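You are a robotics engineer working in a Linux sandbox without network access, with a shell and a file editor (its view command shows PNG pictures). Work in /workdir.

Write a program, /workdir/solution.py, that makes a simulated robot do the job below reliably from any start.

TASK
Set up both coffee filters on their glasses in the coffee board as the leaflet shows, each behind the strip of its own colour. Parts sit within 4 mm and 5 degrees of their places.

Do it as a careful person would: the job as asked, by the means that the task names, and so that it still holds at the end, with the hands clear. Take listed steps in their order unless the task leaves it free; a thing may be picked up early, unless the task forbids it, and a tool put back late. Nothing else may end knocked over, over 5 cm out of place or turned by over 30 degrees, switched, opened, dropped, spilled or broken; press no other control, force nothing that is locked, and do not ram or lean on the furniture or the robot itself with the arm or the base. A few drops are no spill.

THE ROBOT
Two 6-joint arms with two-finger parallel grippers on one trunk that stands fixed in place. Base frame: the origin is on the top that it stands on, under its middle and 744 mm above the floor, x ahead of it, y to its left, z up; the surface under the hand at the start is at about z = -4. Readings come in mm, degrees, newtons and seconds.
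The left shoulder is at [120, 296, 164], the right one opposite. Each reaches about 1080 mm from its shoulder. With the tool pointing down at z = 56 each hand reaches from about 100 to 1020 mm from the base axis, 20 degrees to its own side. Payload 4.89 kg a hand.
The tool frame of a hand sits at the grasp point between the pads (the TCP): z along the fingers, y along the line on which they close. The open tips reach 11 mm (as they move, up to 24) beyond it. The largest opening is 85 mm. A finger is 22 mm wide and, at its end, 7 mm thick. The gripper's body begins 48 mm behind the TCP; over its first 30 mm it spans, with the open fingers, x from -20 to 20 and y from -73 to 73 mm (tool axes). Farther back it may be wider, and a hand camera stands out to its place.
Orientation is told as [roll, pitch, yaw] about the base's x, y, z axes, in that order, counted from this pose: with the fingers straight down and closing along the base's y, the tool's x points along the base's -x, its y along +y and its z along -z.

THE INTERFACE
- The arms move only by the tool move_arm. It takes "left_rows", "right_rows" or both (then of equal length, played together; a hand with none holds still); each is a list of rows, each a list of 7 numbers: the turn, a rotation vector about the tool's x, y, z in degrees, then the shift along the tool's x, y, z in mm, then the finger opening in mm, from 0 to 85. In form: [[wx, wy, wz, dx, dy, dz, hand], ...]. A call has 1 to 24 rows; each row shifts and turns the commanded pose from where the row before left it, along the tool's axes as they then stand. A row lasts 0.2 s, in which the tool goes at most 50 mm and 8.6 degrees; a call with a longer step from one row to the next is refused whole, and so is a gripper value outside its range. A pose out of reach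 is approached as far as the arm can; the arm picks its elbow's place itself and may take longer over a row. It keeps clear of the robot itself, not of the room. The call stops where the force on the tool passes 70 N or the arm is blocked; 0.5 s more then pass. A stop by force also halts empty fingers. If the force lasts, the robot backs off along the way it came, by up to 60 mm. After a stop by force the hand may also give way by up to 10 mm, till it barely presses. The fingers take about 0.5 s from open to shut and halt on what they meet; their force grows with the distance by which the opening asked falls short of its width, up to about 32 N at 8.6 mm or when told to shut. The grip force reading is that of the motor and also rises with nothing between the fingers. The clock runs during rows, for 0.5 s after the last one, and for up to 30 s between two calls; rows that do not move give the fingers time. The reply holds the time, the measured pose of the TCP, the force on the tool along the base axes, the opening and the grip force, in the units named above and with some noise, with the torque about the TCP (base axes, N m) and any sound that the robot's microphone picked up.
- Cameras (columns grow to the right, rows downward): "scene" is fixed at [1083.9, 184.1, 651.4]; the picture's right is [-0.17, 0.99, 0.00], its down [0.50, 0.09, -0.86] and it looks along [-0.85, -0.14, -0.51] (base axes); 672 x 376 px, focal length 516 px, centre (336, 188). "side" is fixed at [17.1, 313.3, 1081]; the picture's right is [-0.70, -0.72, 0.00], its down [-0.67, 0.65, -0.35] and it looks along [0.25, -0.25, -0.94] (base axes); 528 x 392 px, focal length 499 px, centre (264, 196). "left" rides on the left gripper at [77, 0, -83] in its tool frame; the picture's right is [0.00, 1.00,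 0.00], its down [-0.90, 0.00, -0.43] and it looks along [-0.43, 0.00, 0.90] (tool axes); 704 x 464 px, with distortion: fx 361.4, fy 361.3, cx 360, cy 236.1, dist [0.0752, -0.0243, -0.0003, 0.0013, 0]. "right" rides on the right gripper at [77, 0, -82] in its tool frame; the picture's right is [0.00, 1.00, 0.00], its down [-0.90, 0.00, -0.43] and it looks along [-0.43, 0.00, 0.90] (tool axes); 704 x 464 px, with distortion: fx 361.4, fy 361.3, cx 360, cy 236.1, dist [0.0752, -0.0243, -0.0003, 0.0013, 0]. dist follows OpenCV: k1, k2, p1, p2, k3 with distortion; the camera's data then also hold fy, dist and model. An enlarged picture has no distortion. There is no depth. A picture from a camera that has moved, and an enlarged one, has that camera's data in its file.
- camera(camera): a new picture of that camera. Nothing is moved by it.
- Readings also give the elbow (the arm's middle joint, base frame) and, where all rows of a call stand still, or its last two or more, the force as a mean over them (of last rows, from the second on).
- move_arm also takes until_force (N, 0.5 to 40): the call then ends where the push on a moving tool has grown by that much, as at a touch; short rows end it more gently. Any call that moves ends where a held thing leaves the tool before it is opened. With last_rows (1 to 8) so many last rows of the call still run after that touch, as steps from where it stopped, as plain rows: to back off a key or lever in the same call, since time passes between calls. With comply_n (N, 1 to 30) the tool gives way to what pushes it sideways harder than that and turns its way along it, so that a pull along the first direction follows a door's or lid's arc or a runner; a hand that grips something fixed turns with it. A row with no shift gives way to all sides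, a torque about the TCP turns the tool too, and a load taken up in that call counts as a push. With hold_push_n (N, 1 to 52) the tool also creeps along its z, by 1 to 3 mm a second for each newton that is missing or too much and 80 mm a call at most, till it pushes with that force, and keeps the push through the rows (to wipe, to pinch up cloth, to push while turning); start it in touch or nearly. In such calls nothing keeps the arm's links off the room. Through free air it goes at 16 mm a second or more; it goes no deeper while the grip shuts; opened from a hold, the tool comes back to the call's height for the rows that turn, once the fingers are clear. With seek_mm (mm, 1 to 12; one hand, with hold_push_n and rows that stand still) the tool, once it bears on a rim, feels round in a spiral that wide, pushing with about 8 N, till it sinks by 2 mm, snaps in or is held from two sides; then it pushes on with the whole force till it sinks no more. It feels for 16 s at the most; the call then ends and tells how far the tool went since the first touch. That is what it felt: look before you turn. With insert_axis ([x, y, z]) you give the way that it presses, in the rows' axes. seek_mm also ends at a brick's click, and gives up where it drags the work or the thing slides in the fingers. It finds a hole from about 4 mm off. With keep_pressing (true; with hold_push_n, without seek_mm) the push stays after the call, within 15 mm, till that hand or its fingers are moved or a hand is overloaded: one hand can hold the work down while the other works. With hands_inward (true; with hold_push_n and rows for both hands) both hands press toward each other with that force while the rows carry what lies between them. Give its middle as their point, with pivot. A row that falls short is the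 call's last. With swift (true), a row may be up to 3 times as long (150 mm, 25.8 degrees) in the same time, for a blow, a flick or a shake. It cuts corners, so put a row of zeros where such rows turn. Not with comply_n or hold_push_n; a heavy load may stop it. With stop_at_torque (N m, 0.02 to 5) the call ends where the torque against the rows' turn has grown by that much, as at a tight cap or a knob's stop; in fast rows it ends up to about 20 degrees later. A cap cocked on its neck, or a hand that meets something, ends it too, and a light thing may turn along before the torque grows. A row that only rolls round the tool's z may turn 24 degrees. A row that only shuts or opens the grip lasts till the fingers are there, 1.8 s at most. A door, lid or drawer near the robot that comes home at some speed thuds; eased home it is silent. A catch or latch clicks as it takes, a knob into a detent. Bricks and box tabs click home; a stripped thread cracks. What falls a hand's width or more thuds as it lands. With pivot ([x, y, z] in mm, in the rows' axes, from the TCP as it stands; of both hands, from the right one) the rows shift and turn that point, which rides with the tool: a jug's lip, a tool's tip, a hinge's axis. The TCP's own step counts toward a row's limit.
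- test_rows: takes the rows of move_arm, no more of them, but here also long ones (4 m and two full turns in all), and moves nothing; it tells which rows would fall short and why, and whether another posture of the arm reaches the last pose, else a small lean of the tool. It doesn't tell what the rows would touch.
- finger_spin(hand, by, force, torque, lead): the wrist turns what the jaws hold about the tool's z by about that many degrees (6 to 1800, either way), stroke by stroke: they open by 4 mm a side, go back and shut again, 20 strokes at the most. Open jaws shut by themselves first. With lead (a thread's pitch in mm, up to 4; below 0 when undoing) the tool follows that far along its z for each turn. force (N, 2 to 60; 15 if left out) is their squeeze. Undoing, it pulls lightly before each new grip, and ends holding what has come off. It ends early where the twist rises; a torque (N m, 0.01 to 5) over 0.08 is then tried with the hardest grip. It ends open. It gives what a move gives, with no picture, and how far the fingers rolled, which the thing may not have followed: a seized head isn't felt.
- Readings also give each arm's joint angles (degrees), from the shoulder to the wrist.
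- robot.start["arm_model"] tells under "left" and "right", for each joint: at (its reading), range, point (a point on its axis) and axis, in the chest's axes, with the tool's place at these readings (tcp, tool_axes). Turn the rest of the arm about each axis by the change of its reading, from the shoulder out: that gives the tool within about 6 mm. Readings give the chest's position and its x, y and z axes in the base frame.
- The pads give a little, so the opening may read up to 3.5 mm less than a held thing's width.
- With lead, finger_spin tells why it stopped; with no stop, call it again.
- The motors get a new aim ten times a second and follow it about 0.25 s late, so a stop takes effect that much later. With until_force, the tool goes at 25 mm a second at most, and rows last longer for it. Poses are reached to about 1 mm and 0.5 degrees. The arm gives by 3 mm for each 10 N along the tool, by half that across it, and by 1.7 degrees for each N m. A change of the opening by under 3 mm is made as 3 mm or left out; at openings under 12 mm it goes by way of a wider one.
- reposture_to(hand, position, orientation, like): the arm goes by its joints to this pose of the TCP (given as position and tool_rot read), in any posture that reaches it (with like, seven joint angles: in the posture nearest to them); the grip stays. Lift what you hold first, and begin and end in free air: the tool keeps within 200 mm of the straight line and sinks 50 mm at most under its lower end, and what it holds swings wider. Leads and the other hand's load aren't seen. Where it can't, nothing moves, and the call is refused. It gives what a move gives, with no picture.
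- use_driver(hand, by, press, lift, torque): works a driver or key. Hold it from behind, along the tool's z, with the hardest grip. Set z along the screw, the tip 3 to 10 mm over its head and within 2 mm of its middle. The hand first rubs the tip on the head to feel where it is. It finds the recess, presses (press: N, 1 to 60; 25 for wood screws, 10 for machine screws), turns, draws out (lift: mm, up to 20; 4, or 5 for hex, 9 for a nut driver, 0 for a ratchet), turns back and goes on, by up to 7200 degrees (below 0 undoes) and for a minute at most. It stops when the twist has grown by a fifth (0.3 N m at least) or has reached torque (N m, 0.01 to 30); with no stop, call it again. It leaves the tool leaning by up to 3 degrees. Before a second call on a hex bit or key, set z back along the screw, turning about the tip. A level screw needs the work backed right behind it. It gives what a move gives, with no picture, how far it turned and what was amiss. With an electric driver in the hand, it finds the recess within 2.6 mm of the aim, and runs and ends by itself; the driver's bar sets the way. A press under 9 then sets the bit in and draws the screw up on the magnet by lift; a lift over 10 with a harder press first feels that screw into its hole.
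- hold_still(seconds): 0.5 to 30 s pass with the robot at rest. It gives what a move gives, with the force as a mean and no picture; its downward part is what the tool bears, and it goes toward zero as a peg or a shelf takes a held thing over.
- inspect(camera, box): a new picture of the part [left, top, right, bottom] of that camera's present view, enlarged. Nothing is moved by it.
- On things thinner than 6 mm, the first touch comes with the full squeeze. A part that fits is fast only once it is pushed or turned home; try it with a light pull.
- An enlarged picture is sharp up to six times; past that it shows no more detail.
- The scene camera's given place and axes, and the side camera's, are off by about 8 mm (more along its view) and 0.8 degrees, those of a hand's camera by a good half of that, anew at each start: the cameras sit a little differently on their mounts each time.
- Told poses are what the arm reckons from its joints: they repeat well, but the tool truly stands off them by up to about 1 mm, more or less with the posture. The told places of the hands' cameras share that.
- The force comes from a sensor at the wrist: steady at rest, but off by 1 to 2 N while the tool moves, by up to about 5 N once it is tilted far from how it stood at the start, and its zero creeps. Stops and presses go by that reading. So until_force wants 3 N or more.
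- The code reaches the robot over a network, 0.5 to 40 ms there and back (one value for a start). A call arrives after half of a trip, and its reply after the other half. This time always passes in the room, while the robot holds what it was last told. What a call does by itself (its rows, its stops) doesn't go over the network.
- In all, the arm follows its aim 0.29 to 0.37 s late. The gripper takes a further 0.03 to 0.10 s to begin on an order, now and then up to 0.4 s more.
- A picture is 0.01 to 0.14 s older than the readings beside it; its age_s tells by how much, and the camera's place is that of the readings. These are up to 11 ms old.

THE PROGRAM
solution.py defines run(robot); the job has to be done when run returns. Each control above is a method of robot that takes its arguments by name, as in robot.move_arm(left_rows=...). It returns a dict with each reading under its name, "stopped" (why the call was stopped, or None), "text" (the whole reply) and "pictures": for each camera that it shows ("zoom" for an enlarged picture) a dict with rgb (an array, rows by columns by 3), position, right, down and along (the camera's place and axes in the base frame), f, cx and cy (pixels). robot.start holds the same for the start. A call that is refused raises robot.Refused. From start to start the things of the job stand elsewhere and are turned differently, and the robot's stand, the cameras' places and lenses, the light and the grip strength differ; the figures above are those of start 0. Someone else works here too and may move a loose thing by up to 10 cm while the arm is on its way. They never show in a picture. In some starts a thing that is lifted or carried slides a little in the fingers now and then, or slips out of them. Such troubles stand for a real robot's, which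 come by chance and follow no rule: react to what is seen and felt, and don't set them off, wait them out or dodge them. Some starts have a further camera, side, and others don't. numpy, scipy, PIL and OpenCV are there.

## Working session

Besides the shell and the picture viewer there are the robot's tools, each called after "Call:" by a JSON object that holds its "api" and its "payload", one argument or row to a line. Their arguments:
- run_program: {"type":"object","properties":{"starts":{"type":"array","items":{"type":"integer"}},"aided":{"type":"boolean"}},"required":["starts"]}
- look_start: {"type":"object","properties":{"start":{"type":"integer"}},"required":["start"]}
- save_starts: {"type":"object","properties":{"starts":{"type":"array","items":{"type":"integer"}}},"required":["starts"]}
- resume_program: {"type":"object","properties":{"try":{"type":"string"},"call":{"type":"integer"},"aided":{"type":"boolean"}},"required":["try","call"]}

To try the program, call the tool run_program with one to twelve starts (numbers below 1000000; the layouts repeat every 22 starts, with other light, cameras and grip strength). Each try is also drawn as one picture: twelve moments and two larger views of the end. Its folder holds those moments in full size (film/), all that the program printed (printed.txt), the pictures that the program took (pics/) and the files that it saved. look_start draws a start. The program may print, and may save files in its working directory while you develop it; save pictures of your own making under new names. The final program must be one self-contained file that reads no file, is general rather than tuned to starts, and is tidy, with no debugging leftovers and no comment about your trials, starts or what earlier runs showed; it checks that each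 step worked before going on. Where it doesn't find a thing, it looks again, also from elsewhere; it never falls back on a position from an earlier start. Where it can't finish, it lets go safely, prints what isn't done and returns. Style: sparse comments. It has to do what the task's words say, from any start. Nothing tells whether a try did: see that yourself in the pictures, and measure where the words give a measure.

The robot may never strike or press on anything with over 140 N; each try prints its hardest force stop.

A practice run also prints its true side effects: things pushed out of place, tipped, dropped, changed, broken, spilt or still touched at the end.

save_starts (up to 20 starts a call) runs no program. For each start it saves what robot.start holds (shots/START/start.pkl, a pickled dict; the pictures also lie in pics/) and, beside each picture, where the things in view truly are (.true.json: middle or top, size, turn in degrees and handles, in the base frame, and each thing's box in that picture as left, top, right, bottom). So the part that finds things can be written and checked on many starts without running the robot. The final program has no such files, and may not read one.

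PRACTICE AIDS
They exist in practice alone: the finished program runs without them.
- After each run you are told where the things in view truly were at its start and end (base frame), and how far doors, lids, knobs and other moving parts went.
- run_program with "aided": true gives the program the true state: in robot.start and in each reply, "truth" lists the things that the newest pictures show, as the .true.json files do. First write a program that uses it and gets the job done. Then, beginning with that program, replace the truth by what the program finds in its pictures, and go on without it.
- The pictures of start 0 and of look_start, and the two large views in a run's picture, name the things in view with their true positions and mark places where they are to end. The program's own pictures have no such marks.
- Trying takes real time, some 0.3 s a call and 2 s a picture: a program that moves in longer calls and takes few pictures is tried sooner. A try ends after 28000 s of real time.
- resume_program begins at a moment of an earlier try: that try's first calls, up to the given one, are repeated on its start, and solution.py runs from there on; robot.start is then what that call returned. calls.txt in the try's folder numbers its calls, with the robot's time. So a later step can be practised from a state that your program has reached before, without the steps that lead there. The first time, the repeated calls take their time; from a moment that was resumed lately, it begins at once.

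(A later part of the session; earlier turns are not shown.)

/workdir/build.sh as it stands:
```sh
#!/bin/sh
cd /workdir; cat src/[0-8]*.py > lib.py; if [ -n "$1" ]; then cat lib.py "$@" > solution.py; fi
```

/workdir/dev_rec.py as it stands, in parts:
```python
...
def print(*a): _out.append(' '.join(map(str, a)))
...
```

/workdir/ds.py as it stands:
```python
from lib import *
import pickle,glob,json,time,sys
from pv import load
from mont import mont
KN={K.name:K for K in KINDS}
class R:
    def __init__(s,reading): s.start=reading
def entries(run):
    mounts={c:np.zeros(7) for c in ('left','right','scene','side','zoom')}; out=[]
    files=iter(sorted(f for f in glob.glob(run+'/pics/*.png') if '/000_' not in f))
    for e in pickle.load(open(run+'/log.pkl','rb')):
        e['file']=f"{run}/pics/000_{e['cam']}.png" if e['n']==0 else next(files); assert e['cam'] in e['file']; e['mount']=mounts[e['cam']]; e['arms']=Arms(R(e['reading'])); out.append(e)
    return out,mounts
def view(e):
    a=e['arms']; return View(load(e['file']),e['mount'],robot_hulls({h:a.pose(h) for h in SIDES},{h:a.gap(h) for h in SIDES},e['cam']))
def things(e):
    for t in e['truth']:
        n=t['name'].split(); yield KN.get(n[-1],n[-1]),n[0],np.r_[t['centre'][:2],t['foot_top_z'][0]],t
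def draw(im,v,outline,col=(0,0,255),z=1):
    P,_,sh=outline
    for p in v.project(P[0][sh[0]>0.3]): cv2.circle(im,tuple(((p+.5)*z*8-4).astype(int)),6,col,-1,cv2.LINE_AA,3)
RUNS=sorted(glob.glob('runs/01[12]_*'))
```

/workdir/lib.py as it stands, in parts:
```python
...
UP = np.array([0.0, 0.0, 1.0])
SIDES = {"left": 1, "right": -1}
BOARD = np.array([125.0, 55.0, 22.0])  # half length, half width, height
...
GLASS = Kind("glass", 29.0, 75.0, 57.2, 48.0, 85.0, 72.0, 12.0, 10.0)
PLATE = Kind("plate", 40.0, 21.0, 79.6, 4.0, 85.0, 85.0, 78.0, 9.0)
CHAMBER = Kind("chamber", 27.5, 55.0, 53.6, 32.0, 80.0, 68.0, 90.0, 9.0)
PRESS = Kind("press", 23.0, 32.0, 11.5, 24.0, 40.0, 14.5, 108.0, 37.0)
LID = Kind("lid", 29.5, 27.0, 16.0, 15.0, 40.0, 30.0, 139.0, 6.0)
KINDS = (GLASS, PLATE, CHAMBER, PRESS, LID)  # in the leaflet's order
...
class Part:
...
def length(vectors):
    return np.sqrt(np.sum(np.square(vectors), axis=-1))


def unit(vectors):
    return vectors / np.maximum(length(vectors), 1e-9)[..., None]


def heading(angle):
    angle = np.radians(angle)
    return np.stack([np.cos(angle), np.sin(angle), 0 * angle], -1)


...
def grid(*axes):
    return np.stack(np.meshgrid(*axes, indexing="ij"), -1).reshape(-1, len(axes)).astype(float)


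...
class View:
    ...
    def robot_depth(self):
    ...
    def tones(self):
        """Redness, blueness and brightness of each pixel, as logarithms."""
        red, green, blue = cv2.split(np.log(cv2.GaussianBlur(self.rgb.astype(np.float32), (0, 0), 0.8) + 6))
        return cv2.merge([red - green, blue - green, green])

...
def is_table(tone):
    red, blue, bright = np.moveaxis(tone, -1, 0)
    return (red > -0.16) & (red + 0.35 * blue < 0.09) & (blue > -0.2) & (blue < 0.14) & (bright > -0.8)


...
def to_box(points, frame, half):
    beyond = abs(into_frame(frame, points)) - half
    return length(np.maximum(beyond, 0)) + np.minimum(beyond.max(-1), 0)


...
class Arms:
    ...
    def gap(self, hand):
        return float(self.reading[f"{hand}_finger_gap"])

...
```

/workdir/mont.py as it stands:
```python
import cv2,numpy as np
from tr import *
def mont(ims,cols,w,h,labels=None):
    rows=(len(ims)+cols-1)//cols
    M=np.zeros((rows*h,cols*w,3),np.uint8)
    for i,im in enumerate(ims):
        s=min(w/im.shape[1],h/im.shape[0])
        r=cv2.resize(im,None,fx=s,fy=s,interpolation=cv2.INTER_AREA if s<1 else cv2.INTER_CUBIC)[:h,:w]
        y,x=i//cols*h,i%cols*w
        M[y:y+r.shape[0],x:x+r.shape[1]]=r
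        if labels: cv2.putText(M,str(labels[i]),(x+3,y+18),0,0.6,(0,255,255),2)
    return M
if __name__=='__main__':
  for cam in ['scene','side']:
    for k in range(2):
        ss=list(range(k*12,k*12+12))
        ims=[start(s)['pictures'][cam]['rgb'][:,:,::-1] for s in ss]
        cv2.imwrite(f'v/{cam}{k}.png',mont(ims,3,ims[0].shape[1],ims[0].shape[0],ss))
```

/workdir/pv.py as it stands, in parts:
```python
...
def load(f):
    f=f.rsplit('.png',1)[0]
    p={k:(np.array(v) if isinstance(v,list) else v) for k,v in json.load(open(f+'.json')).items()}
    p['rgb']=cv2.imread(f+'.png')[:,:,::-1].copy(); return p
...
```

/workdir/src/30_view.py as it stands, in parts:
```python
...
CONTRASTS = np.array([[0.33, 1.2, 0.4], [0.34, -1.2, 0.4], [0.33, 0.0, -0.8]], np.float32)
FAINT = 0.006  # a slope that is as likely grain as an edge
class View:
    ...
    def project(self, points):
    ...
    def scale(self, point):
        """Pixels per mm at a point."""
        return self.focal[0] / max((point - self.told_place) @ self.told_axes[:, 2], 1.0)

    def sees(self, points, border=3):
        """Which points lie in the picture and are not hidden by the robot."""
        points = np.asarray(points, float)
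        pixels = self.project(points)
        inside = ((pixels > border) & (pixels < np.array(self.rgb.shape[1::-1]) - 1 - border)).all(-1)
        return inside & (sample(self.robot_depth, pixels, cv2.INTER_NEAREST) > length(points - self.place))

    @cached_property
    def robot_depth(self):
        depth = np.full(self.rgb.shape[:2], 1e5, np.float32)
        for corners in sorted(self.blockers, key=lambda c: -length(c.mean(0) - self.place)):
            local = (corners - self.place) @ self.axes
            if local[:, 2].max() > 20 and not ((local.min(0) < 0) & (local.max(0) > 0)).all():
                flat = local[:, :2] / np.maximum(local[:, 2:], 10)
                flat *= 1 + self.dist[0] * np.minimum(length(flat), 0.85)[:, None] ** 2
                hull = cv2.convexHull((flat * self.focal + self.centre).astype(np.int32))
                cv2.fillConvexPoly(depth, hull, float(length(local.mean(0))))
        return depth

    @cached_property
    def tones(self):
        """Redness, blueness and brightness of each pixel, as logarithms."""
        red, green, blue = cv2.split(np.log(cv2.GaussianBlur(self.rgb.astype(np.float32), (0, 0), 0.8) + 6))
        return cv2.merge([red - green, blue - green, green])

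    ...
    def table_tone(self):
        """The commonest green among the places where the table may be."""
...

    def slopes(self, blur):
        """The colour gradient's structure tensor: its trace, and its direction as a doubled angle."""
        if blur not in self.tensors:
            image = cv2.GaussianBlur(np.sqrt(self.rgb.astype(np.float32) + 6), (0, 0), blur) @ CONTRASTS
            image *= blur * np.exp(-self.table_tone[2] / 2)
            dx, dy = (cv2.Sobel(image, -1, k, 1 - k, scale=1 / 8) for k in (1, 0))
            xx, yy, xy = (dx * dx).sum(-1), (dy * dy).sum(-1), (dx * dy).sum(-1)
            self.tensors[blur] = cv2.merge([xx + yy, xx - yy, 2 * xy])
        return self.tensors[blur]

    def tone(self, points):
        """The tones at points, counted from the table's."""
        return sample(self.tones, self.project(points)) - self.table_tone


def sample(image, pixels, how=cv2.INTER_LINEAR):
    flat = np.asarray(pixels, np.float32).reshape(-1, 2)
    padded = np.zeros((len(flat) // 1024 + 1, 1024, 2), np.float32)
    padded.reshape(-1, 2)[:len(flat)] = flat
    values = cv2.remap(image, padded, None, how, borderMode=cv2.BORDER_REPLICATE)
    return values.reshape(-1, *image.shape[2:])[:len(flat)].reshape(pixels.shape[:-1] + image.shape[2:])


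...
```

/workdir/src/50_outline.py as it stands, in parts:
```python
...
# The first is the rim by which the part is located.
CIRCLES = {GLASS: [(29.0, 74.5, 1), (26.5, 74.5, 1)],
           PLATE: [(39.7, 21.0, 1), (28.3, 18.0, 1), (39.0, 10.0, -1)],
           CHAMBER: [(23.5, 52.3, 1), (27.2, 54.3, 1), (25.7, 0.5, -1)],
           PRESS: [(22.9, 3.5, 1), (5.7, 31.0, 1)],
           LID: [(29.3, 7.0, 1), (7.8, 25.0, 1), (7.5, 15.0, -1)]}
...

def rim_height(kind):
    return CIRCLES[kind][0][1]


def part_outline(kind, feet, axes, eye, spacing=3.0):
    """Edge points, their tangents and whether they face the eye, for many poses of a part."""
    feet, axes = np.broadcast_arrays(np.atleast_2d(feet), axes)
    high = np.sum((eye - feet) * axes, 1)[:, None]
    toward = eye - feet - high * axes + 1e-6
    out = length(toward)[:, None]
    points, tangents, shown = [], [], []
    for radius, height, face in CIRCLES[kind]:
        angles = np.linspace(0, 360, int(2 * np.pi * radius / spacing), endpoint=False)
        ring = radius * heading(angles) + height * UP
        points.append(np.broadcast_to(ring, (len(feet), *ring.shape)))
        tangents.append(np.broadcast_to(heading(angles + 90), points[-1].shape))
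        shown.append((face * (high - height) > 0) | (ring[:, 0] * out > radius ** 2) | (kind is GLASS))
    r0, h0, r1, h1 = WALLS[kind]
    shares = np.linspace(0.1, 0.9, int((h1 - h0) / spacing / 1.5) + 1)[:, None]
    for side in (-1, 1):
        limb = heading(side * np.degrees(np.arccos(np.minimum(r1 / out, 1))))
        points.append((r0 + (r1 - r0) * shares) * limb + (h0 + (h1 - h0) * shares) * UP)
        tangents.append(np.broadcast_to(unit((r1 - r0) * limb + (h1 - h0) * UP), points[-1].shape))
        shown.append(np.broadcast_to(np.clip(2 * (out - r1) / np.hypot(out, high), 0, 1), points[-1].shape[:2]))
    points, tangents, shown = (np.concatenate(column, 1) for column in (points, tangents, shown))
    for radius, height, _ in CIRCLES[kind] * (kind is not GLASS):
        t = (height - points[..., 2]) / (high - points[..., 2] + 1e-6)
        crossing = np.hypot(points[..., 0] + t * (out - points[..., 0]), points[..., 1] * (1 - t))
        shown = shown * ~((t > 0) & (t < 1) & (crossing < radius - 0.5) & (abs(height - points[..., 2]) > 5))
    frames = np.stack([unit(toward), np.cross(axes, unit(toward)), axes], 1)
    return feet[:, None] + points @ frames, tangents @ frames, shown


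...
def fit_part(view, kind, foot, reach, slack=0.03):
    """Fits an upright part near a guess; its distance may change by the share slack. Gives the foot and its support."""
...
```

View /workdir/v/a.png

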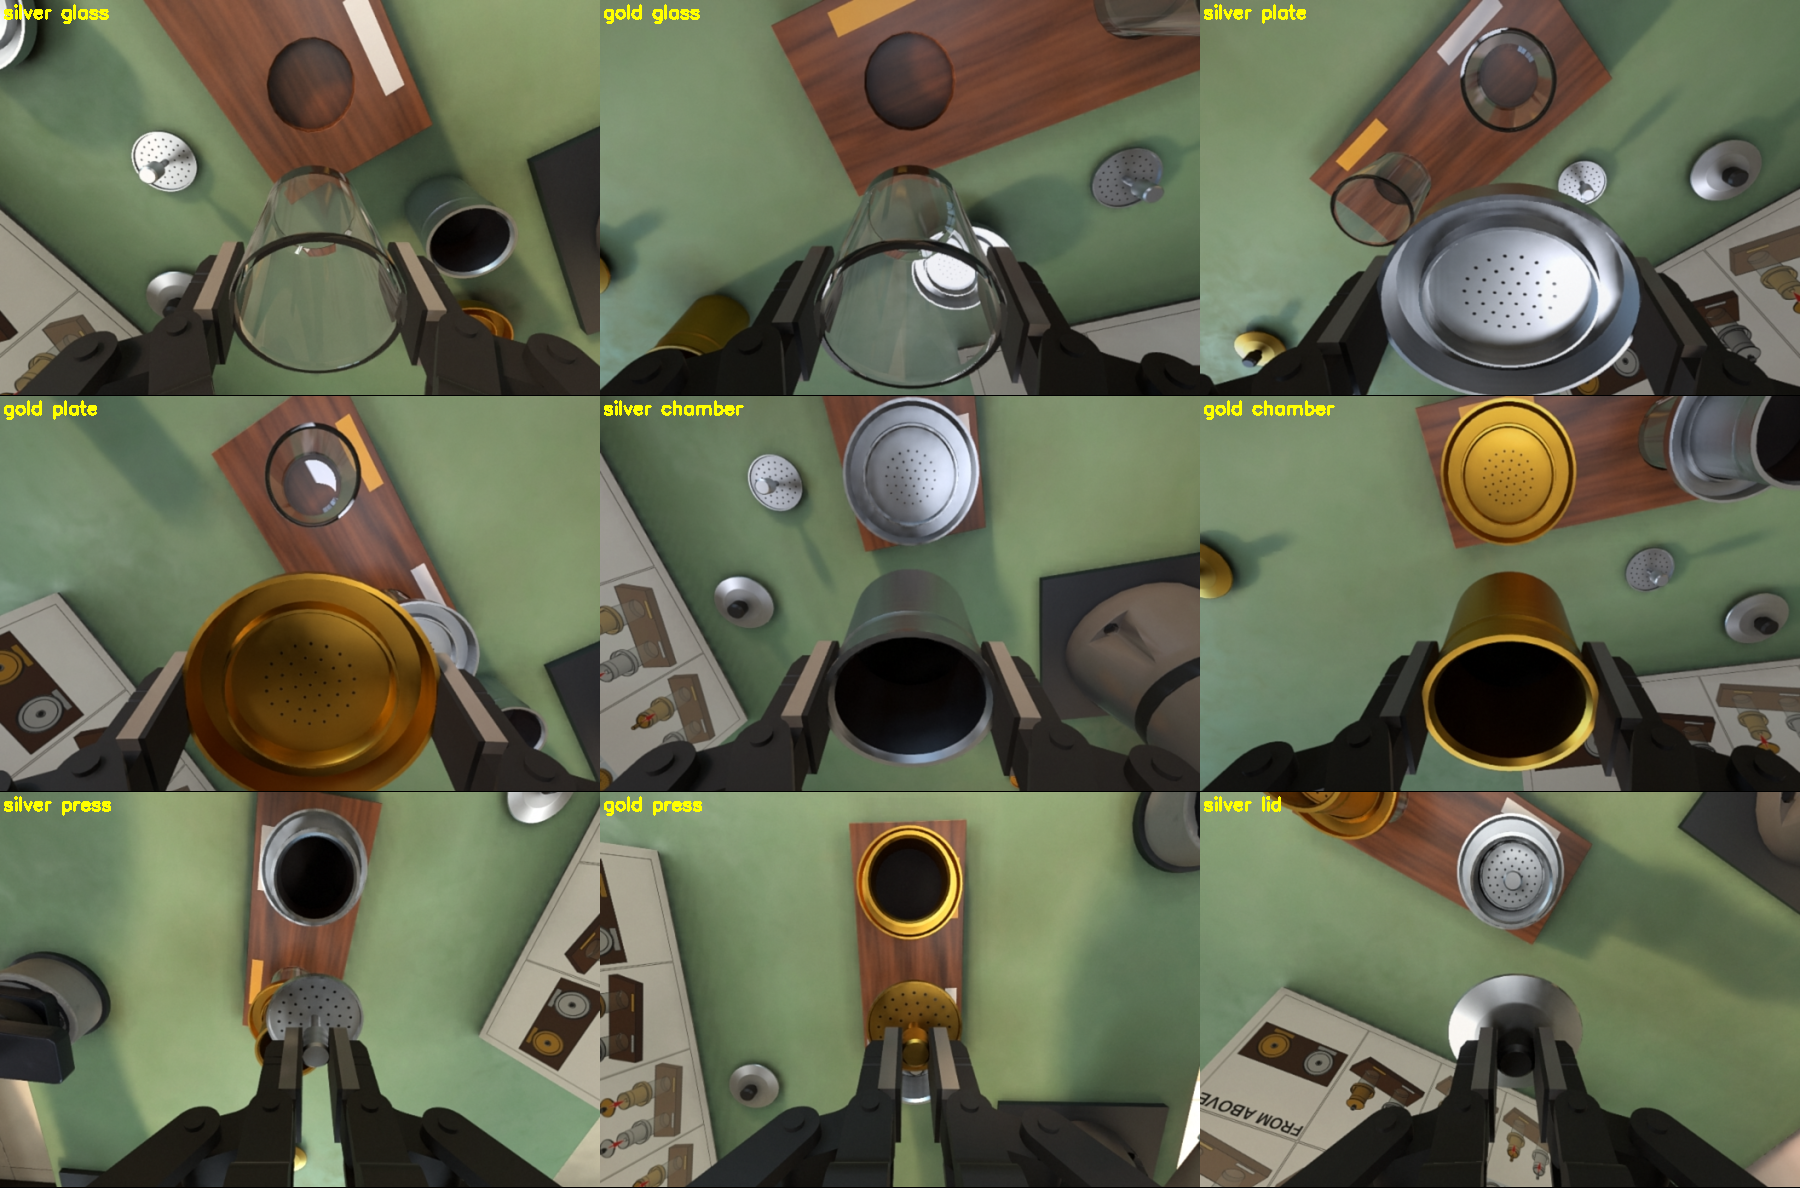

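```bash
cd /workdir && export OMP_NUM_THREADS=1; python - <<'E'
s=open('src/30_view.py').read()
a=s.index('    def slopes'); b=s.index('    def tone(')
s=s[:a]+'''    @cached_property
    def contrasts(self):
        return np.sqrt((self.rgb + np.float32(6)) / np.exp(self.table_tone[2])) @ CONTRASTS

    def slopes(self, blur):
        if blur not in self.tensors:
            self.tensors[blur] = edge_tensor(self.contrasts, blur)
        return self.tensors[blur]

'''+s[b:]
s=s.replace('''def sample(image''','''def edge_tensor(image, blur):
    """The colour gradient's structure tensor: its trace, and its direction as a doubled angle."""
    image = cv2.GaussianBlur(image, (0, 0), blur)
    dx, dy = (cv2.Sobel(image, -1, k, 1 - k, scale=blur / 8) for k in (1, 0))
    xx, yy, xy = (sum(cv2.split(product)) for product in (dx * dx, dy * dy, dx * dy))
    return cv2.merge([xx + yy, xx - yy, 2 * xy])


def sample(image''')
open('src/30_view.py','w').write(s)
s=open('src/50_outline.py').read()
s=s.replace("(39.7, 21.0, 1), (28.3, 18.0, 1)","(39.5, 21.0, 1), (28.1, 18.0, 1)").replace("(23.5, 52.3, 1), (27.2, 54.3, 1)","(23.7, 52.3, 1), (27.3, 54.3, 1)").replace("(29.0, 74.5, 1), (26.5, 74.5, 1)","(28.9, 74.5, 1), (26.4, 74.5, 1)")
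open('src/50_outline.py','w').write(s)
E
cat > src/52_detect.py <<'E'


def find_rings(view, level):
    """Where a picture shows a ring like the rim of a part that stands at this level: (kind, foot) pairs."""
    eye, size = view.place, 800
    height = eye[2] - level
    step = height / 330
    offsets = (np.arange(0, size, 8) + 3.5 - size / 2) * step
    coarse = view.project(grid(eye[0] + offsets, eye[1] + offsets, [level])).reshape(size // 8, -1, 2)
    trace, cosine, sine = cv2.split(edge_tensor(sample(view.contrasts, cv2.resize(coarse, (size, size))), 0.9))
    for kind in KINDS:
        radius, rim, _ = CIRCLES[kind][0]
        if height < rim + 70:
            continue
        pitch = step * (height - rim) / height
        span = int(radius / pitch) + 3
        rows, columns = np.mgrid[-span:span + 1, -span:span + 1]
        ring = np.exp(-(np.hypot(rows, columns) - radius / pitch) ** 2 / 1.5)
        ring = ring / ring.sum() * np.exp(2j * np.arctan2(rows, columns))
        score = sum(cv2.filter2D(term / (trace + FAINT ** 2), -1, kernel)
                    for term, kernel in ((cosine, ring.real), (sine, ring.imag)))
        for cell in np.argwhere((score > 0.3) & (score == cv2.dilate(score, np.ones((span, span))))):
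            yield kind, np.r_[eye[:2] + (cell - size / 2) * pitch, level]
E
./build.sh; cat > d1.py <<'E'
from ds import *
from multiprocessing import Pool
AN=heading(np.arange(0.,360,10))
def rings(v,f,spec):
    P=f+np.array([r*AN+h*UP for r,h in spec]); return v.tone(P),v.sees(P)
SPEC={'glass':[(r,74.5) for r in (6,14,20,24,27.7,31.5,35)],'plate':[(6,12),(14,12),(22,14),(33,16),(39,21),(46,12),(50,10)],
 'chamber':[(4,52),(10,52),(15,52),(20,52),(25.8,54.5),(31,54),(35,54)],'press':[(1,31),(3.5,31),(11,3),(15,3),(19,3),(27,3),(31,3)],'lid':[(2,23),(4.5,23),(16,11),(21,10),(26,8),(33,7),(37,7)]}
def work(run):
    E,M=entries(run); MM=pickle.load(open(run+'/mounts.pkl','rb')); out=[]; miss=[]
    for h in SIDES: M[h][:]=MM[h]
    lvl=min(f[2] for e in E for k,c,f,t in things(e))
    for i,e in enumerate(E):
        if e['cam'] not in SIDES or 'check_load' in e['where'] or (i>18 and i%3): continue
        v=view(e); TT=[x for x in things(e) if x[0] in KINDS]; hit=set(); t0=time.time()
        C=[(k,f) for k,f in find_rings(v,lvl) if v.sees(f+rim_height(k)*UP+k.radius*AN).mean()>.6]; t1=time.time()-t0
        for k,f in C:
            g,sup=fit_part(v,k,f,2.5,.02)
            tr=[x for x in TT if x[0] is k and length(x[2]-f)<5]
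            for x in tr: hit.add(id(x[3]))
            nr=min(TT,key=lambda x:length(v.project(x[2]+rim_height(x[0])*UP)-v.project(f+rim_height(k)*UP)),default=None)
            on=nr[0].name+('^' if nr[2][2]>lvl+3 else '') if nr and length(v.project(nr[2]+rim_height(nr[0])*UP)-v.project(f+rim_height(k)*UP))<40*v.scale(nr[2]) else '-'
            out.append(dict(run=run,file=e['file'],kind=k.name,true=bool(tr),col=tr[0][1] if tr else '',sup=sup,ring=rings(v,g,SPEC[k.name]),foot=g,on=on,px=v.project(g+rim_height(k)*UP),scale=v.scale(g+rim_height(k)*UP),steep=unit(v.place-g)[2]))
        for k,c,f,t in TT:
            if id(t) not in hit and f[2]<lvl+2 and t['tilt']==0 and v.sees(f+rim_height(k)*UP+k.radius*AN).mean()>.9 and unit(v.place-f-rim_height(k)*UP)[2]>.7: miss.append((e['file'][5:],c,k.name,v.project(f).round()))
    print(run,len(out),sum(o['true'] for o in out),'miss',miss,round(t1,2),flush=True)
    return out
if __name__=='__main__':
    with Pool(2) as p: pickle.dump(sum(p.map(work,RUNS,1),[]),open('d1.pkl','wb'))
E
time python d1.py
```

```text
runs/011_start0 1022 46 miss [] 0.26
runs/012_start13 1479 68 miss [('012_start13/pics/013_left.png', 'coffee', 'glass', array([392., 247.])), ('012_start13/pics/174_right.png', 'silver', 'press', array([318., 310.]))] 0.26
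runs/012_start47 597 28 miss [] 0.3
runs/012_start49 1068 48 miss [] 0.27
runs/012_start50 922 28 miss [('012_start50/pics/239_right.png', 'silver', 'press', array([138., 203.]))] 0.25
runs/012_start53 790 35 miss [] 0.3
runs/012_start52 961 59 miss [] 0.15
runs/012_start55 994 54 miss [('012_start55/pics/134_left.png', 'gold', 'plate', array([446., 254.]))] 0.28
runs/012_start56 1485 50 miss [] 0.23
runs/012_start62 1232 52 miss [('012_start62/pics/185_left.png', 'gold', 'press', array([361., 287.]))] 0.24
runs/012_start64 1205 41 miss [] 0.26
real	3m46.249s
user	7m10.069s
sys	0m5.210s
```

```bash
cd /workdir && export OMP_NUM_THREADS=1; cat > d2.py <<'E'
from ds import *
np.set_printoptions(suppress=True,precision=2,linewidth=170)
D=pickle.load(open('d1.pkl','rb'))
def med(o,idx,q=50):
    t,s=o['ring']; t,s=t[idx],s[idx]; return np.percentile(t[s] if s.any() else t.reshape(-1,3),q,axis=0)
def tab(o,idx):
    t,s=o['ring']; t,s=t[idx],s[idx]; return is_table(t[s]).mean() if s.any() else 0
def line(o):
    t,s=o['ring']; b=t[...,2]; return np.median((np.minimum(b[3],b[5])-b[4])[s[4]]) if s[4].any() else 0
F={'glass':dict(line=line,intab=lambda o:tab(o,[0,1,2]),inb=lambda o:med(o,[0,1,2])[2]),
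 'plate':dict(intab=lambda o:tab(o,[0,1,2]),inb=lambda o:med(o,[0,1,2])[2],out=lambda o:tab(o,[6]),mid=lambda o:med(o,[0])[2]-med(o,[1,2])[2]),
 'chamber':dict(inb=lambda o:med(o,[0,1,2,3],80)[2],rim=lambda o:med(o,[4],25)[2]-med(o,[0,1,2,3],80)[2]),
 'press':dict(intab=lambda o:tab(o,[2,3,4]),inb=lambda o:med(o,[2,3,4])[2],knob=lambda o:med(o,[0,1])[2]-med(o,[2,3,4])[2],out=lambda o:tab(o,[5,6])),
 'lid':dict(intab=lambda o:tab(o,[2,3,4]),inb=lambda o:med(o,[2,3,4])[2],knob=lambda o:med(o,[0,1])[2]-med(o,[2,3,4],25)[2],out=lambda o:tab(o,[5,6]))}
for k,fs in F.items():
    T=[o for o in D if o['kind']==k and o['true']]; N=[o for o in D if o['kind']==k and not o['true'] and o['sup']>.4]
    print(k,len(T),len(N))
    for n,f in dict(fs,sup=lambda o:o['sup']).items():
        print('  ',n,np.percentile([f(o) for o in T],[0,3,15,50,85,97,100]),'|',np.percentile([f(o) for o in N],[0,10,50,90,100]))
    if k!='glass':
        idx={'plate':[0,1,2],'chamber':[4]}.get(k,[2,3,4])
        for c in ('silver','gold'): print('  ',c,np.percentile([med(o,idx)[:2] for o in T if o['col']==c],[0,50,100],axis=0).T.ravel())
E
python d2.py
```

```text
glass 85 300
   line [0.13 0.18 0.28 0.53 0.82 1.04 1.13] | [-1.47 -0.47 -0.11  0.12  0.82]
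   intab [0.   0.04 0.32 0.91 1.   1.   1.  ] | [0.  0.  0.  0.  0.9]
   inb [-0.37 -0.24 -0.13 -0.05  0.09  0.26  0.49] | [-2.93 -1.79 -0.21  0.42  0.84]
   sup [0.57 0.61 0.67 0.75 0.81 0.85 0.87] | [0.4  0.43 0.62 0.85 0.95]
plate 82 126
   intab [0.   0.   0.   0.   0.   0.   0.04] | [0.  0.  0.  0.6 1. ]
   inb [-0.7  -0.5  -0.23  0.09  0.54  0.81  0.99] | [-2.99 -1.74 -0.24  0.24  0.81]
   out [0.27 0.55 0.67 0.86 1.   1.   1.  ] | [0.   0.   0.16 1.   1.  ]
   mid [-0.1  -0.01  0.01  0.03  0.06  0.12  0.17] | [-1.   -0.13  0.01  0.13  0.84]
   sup [0.47 0.61 0.7  0.83 0.91 0.93 0.95] | [0.4  0.41 0.5  0.67 0.93]
   silver [0.07 0.16 0.25 0.11 0.22 0.34]
   gold [ 0.15  0.49  0.71 -2.05 -0.87  0.12]
chamber 85 338
   inb [-2.76 -2.35 -2.1  -1.65 -1.39 -1.27 -1.14] | [-2.43 -0.56 -0.03  0.47  1.07]
   rim [0.76 0.84 1.22 1.58 2.11 2.46 2.63] | [-1.53 -0.74 -0.43 -0.09  1.15]
   sup [0.63 0.7  0.75 0.9  0.93 0.96 0.98] | [0.4  0.42 0.5  0.66 0.93]
   silver [0.09 0.16 0.22 0.06 0.18 0.3 ]
   gold [ 0.24  0.37  0.62 -0.92 -0.55 -0.2 ]
press 138 267
   intab [0.   0.   0.   0.   0.   0.05 0.24] | [0.   0.   0.   0.   0.97]
   inb [-0.93 -0.59 -0.28  0.04  0.52  0.78  0.92] | [-2.92 -1.67 -0.56  0.29  0.75]
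   knob [-1.3  -0.1   0.    0.07  0.14  0.24  0.33] | [-1.86 -0.96 -0.04  0.27  2.38]
   out [0.28 0.72 0.91 1.   1.   1.   1.  ] | [0.   0.   0.15 0.64 0.94]
   sup [0.   0.   0.67 0.78 0.83 0.86 0.89] | [0.4  0.41 0.44 0.56 0.81]
   silver [0.07 0.16 0.29 0.1  0.21 0.34]
   gold [ 0.12  0.55  0.73 -1.84 -0.92 -0.14]
lid 119 490
   intab [0.   0.   0.   0.   0.   0.03 0.1 ] | [0.   0.   0.   0.22 1.  ]
   inb [-0.65 -0.37 -0.23  0.05  0.3   0.53  0.64] | [-2.73 -1.54 -0.68  0.07  0.94]
   knob [-1.17 -1.08 -0.95 -0.72 -0.42 -0.3  -0.05] | [-0.34 -0.    0.26  0.53  1.52]
   out [0.47 0.64 0.92 1.   1.   1.   1.  ] | [0.   0.   0.   0.82 1.  ]
   sup [0.   0.68 0.79 0.88 0.92 0.94 0.97] | [0.4  0.48 0.59 0.66 0.8 ]
   silver [0.12 0.18 0.27 0.02 0.15 0.32]
   gold [ 0.29  0.45  0.59 -1.86 -0.8  -0.42]
```

```bash
cd /workdir && export OMP_NUM_THREADS=1; cat >> src/52_detect.py <<'E'


def ring_tones(view, foot, radii, height):
    """The tones that are to be seen on circles round an upright part's axis."""
    points = foot + np.multiply.outer(radii, COMPASS).reshape(-1, 3) + height * UP
    seen = view.sees(points)
    return view.tone(points[seen] if seen.any() else points)


def metal_tones(view, kind, foot):
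    radii, height = {PLATE: ((14, 22, 33), 14), CHAMBER: ((25.3, 26.2), 54.5), PRESS: ((11, 15, 19), 3),
                     LID: ((16, 21, 26), 10)}[kind]
    return ring_tones(view, foot, radii, height)


def colour_of(tones):
    return "gold" if np.percentile(tones[:, 0] - tones[:, 1], 70) > 0.3 else "silver"


def looks_like(view, kind, foot):
    """A glass has a dark rim, a chamber a dark inside and a lid a dark knob; plates and presses are all metal."""
    def brightness(radii, height, share=50):
        return np.percentile(ring_tones(view, foot, radii, height)[:, 2], share)

    if kind is GLASS:
        inner, *rim, outer = view.tone(foot + np.multiply.outer([23, 27, 28.5, 32], COMPASS) + 74.5 * UP)[..., 2]
        red, blue, bright = np.median(ring_tones(view, foot, (6, 14, 20), 74.5), 0)
        return (np.median(np.minimum(inner, outer) - np.minimum(*rim)) > 0.1 and bright > -0.8
                and np.hypot(red, blue) < 0.16)
    metal = metal_tones(view, kind, foot)
    dull = np.percentile(metal[:, 2], 25)
    if kind is CHAMBER:
        return brightness((4, 10, 15, 20), 52, 80) < min(-0.8, dull - 0.5)
    if is_table(metal).mean() > 0.4 or dull < -1.4 or is_table(ring_tones(view, foot, [kind.radius + 8], 5)).mean() < 0.2:
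        return False
    return (brightness((2, 4.5), kind.height - 4) < dull - 0.2) == (kind is LID)


def find_parts(views_view, level, allowed):
    """The upright parts that a picture shows on the table, at places that are allowed."""
    view, found = views_view, []
    for kind, foot in find_rings(view, level):
        rim = foot + rim_height(kind) * UP + kind.radius * COMPASS
        if view.sees(rim).mean() > 0.7 and allowed(foot) and looks_like(view, kind, foot):
            foot, support = fit_part(view, kind, foot, 2.5)
            if support > 0.58 and looks_like(view, kind, foot):
                colour = "" if kind is GLASS else colour_of(metal_tones(view, kind, foot))
                found.append((support, Part(kind, foot, colour)))
    kept = []
    for _, part in sorted(found, key=lambda pair: -pair[0]):
        if all(length(view.project(rim_of(part)) - view.project(rim_of(one))) > 25 * view.scale(one.foot) for one in kept):
            kept.append(part)
    return kept
E
sed -i 's/def find_parts(views_view/def find_parts(view/; s/    view, found = views_view, \[\]/    found = []/' src/52_detect.py
python - <<'E'
s=open('src/50_outline.py').read()
s=s.replace('''def part_outline(''','''def rim_of(part):
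    return part.foot + rim_height(part.kind) * part.axis


def part_outline(''').replace("\n\n\ndef rim_height","\nCOMPASS = heading(np.arange(0.0, 360, 10))\n\n\ndef rim_height")
open('src/50_outline.py','w').write(s)
E
./build.sh; cat > d3.py <<'E'
from ds import *
from multiprocessing import Pool
def crop(v,P,r=45):
    u=v.project(P); s=v.scale(P)*r
    return cv2.resize(cv2.getRectSubPix(v.rgb[:,:,::-1].copy(),(int(2*s),int(2*s)),tuple(u)),(150,150))
def work(run):
    E,M=entries(run); MM=pickle.load(open(run+'/mounts.pkl','rb')); out=[]; n=0; T=[]
    lvl=min(f[2] for e in E for k,c,f,t in things(e)); W={}
    for i,e in enumerate(E):
        if i==14:
            for h in SIDES: M[h][:]=MM[h]
        for k,c,f,t in things(e):
            if k=='board': B=np.r_[f,t['yaw']]
        if e['cam'] not in SIDES or 'check_load' in e['where'] or (i>18 and i%2): continue
        v=view(e); TT=[x for x in things(e) if x[0] in KINDS]; hit=set(); t0=time.time()
        if e['arms'].gap(e['cam'])<83: v.robot_depth[200:,200:520]=0
        for p in find_parts(v,lvl if i>=14 else 0,lambda f:i<4 or to_box(f,B,BOARD)>15):
            tr=[x for x in TT if x[0] is p.kind and length((x[2]-p.foot)[:2])<(5 if i>=14 else 18) and (x[1]==p.colour or p.kind is GLASS)]
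            for x in tr: hit.add(id(x[3])); n+=1
            if not tr: out.append((crop(v,rim_of(p)),f'+{p.colour[:1]} {p.kind.name}',e['file']))
        T.append(time.time()-t0)
        for k,c,f,t in TT:
            if id(t) not in hit and f[2]<lvl+2 and t['tilt']==0 and v.sees(f+rim_height(k)*UP+k.radius*COMPASS).mean()>.9 and unit(v.place-f-rim_height(k)*UP)[2]>.72: out.append((crop(v,f+rim_height(k)*UP),f'-{c[:1]} {k.name}',e['file']))
    print(run,n,len(out),round(np.mean(T),2),flush=True)
    return out
if __name__=='__main__':
    with Pool(2) as p: O=sorted(sum(p.map(work,RUNS,1),[]),key=lambda o:o[1])
    cv2.imwrite('v/a.png',mont([o[0] for o in O],12,150,150,[o[1] for o in O])); pickle.dump(O,open('d3.pkl','wb'))
E
time python d3.py
```

```text
runs/012_start13 46 3 0.4
runs/011_start0 34 0 0.32
runs/012_start47 29 0 0.36
runs/012_start49 40 1 0.41
runs/012_start50 27 4 0.34
runs/012_start53 28 1 0.37
runs/012_start55 38 0 0.31
runs/012_start56 44 3 0.34
runs/012_start62 46 1 0.33multiprocessing.pool.RemoteTraceback: 
"""
Traceback (most recent call last):
  File "/workdir/d3.py", line 17, in work
    for p in find_parts(v,lvl if i>=14 else 0,lambda f:i<4 or to_box(f,B,BOARD)>15):
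             ~~~~~~~~~~^^^^^^^^^^^^^^^^^^^^^^^^^^^^^^^^^^^^^^^^^^^^^^^^^^^^^^^^^^^^
  File "/workdir/lib.py", line 616, in find_parts
    if view.sees(rim).mean() > 0.7 and allowed(foot) and looks_like(view, kind, foot):
                                       ~~~~~~~^^^^^^
  File "/workdir/d3.py", line 17, in <lambda>
    for p in find_parts(v,lvl if i>=14 else 0,lambda f:i<4 or to_box(f,B,BOARD)>15):
                                                                       ^
NameError: cannot access free variable 'B' where it is not associated with a value in enclosing scope
"""

The above exception was the direct cause of the following exception:

Traceback (most recent call last):
  File "/workdir/d3.py", line 27, in <module>
    with Pool(2) as p: O=sorted(sum(p.map(work,RUNS,1),[]),key=lambda o:o[1])
                                    ~~~~~^^^^^^^^^^^^^
NameError: cannot access free variable 'B' where it is not associated with a value in enclosing scope

real	0m54.978s
user	1m38.233s
sys	0m4.765s
```

View /workdir/v/a.png

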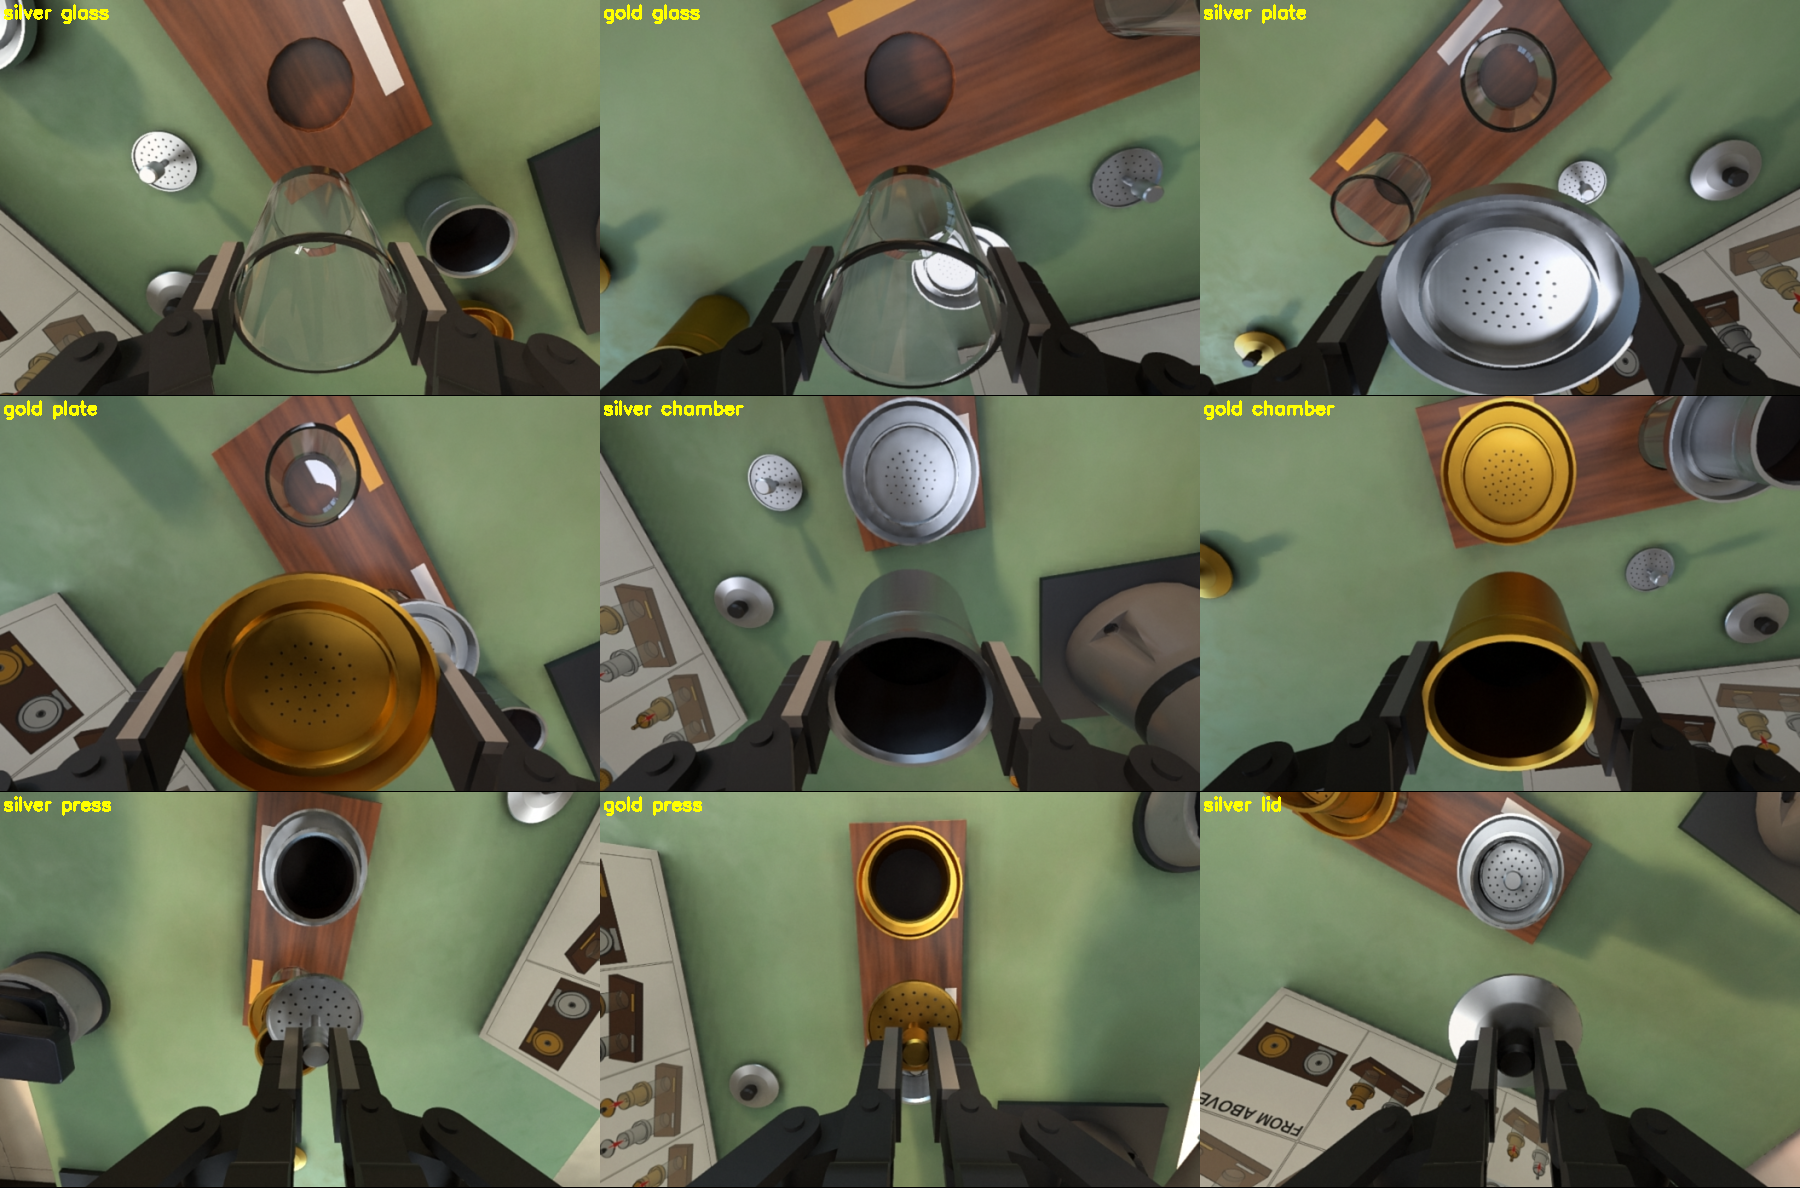

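```bash
cd /workdir && export OMP_NUM_THREADS=1; sed -i 's/W={}/B=np.array([9e3,0,0,0])/' d3.py; rm v/a.png; time python d3.py
```

```text
runs/012_start13 46 3 0.37
runs/011_start0 34 0 0.29
runs/012_start47 29 0 0.35
runs/012_start49 40 1 0.4
runs/012_start50 27 4 0.32
runs/012_start53 28 1 0.35
runs/012_start52 60 0 0.34
runs/012_start55 38 0 0.3
runs/012_start56 44 3 0.31
runs/012_start62 46 1 0.3
runs/012_start64 33 0 0.33
real	1m1.880s
user	1m53.747s
sys	0m5.354s
```

View /workdir/v/a.png

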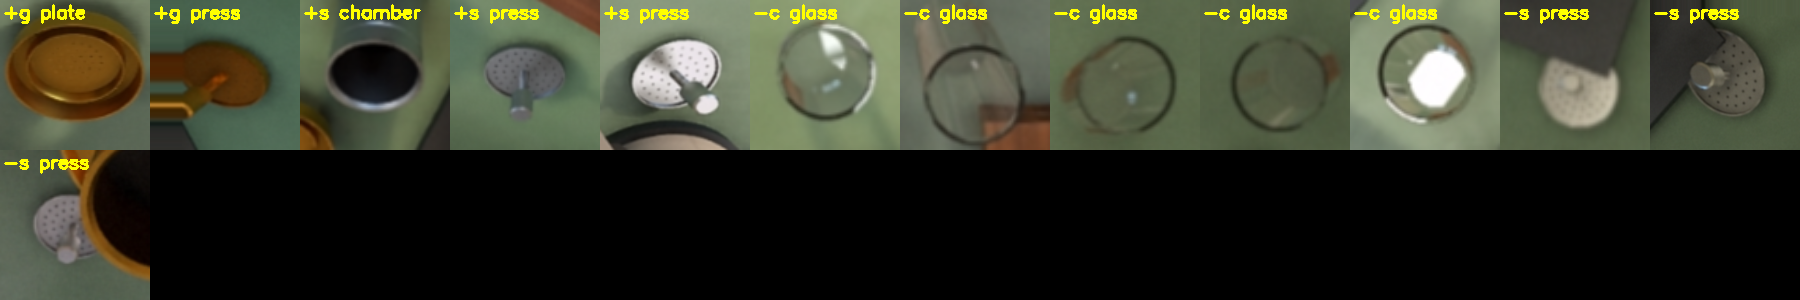

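```bash
cd /workdir && cat runs/012_start47/out.txt | tail -22 | cut -c1-220; tail -32 runs/012_start47/calls.txt | cut -c1-110; python - <<'E'
from ds import *
E,M=entries('runs/012_start47')
print(E[-1]['reading']); print([t for t in E[-1]['truth'] if t['tilt']] or E[-1]['truth'][0])
E
grep -h load runs/01[12]*/out.txt | awk '{print}' | python -c "
import sys,re
for l in sys.stdin:
    v=[float(x) for x in re.findall(r'-?\d+\.?\d*',l)]
    if max(map(abs,v[2:5]))>1.6 or v[5]>2: print(l.strip())"
```

```text
level felt -5.62 true -5.0
silver glass call 40 t 53.6
  load left [-150.    0.] [0.3 0.5 0.6] 0 56.8
  load left [-70.   0.] [-0.6 -0.1  0.4] 0 56.8
  touched True [0.  0.3 0.1 0.  0.3]
gold glass call 65 t 80.9
  # 75 move_arm ['stopped in row 5 (left hand): the held thing left the tool; the commanded pose is now the measured one']
gold glass: the left arm was stopped: stopped in row 5 (left hand): the held thing left the tool; the commanded pose is now the measured one
Stopped: stop. Not done: the plate of the silver filter, the chamber of the silver filter, the press of the silver filter, the lid of the silver filter, the glass of the gold filter, the plate of the gold filter, the cha
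real 72 cpu 2
44 57.0 s move_arm
45 57.9 s move_arm
46 58.8 s move_arm
47 61.5 s move_arm
48 61.6 s camera
49 63.3 s move_arm
50 65.0 s move_arm
51 65.0 s camera
52 65.1 s test_rows
53 68.7 s move_arm
54 68.7 s camera
55 68.8 s test_rows
56 70.5 s move_arm
57 70.5 s camera
58 71.8 s move_arm
59 72.7 s move_arm
60 73.7 s move_arm
61 75.6 s move_arm
62 77.1 s move_arm
63 79.4 s move_arm
64 80.9 s move_arm
65 81.0 s camera
66 81.1 s test_rows
67 83.8 s move_arm
68 83.9 s camera
69 85.2 s move_arm
70 86.3 s move_arm
71 87.2 s move_arm
72 90.0 s move_arm
73 90.0 s camera
74 91.9 s move_arm
75 93.5 s move_arm
{'time': 90.0, 'left_position': [229.4, -284.4, 62.4], 'left_tool_rot': [0.0, 0.1, -70.0], 'left_wrist_force': [-0.7, 0.1, 0.2], 'left_ft_torque': [-0.03, -0.12, -0.01], 'left_finger_gap': 84.8, 'left_finger_force': 0.1, 'left_joint angles': [65.9, 39.2, 0.0, 79.5, 118.6, 90.1, -4.2], 'left_elbow': [164.1, 172.0, 493.1], 'right_position': [-206.7, -226.2, 330.3], 'right_tool_rot': [0.0, -0.1, 123.9], 'right_wrist_force': [0.0, 0.2, -0.1], 'right_ft_torque': [-0.02, 0.0, -0.03], 'right_finger_gap': 85.1, 'right_finger_force': 0.0, 'right_joint angles': [120.0, -26.6, 0.0, 112.4, 85.9, 90.0, -4.0], 'right_elbow': [148.9, -587.9, 543.9], "left joints allow a turn about the tool's z of": [170.0, -180.0]}
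{'name': 'coffee glass', 'centre': [210.0, 13.0, 44.0], 'size': [58.0, 58.0, 75.0], 'yaw': -16.0, 'tilt': 0, 'foot_top_z': [7.0, 82.0]}
load right [180. -20.] [ 4.7  0.2 -3.1] 32 79.5
load right [150. -20.] [ 5.2 -0.  -3.4] 32 79.5
load left [-30.   0.] [ 0.3 -1.7 -0.1] 0 54.4
load left [-140.  -10.] [ 1.   1.  -4.3] 1 78.1
```

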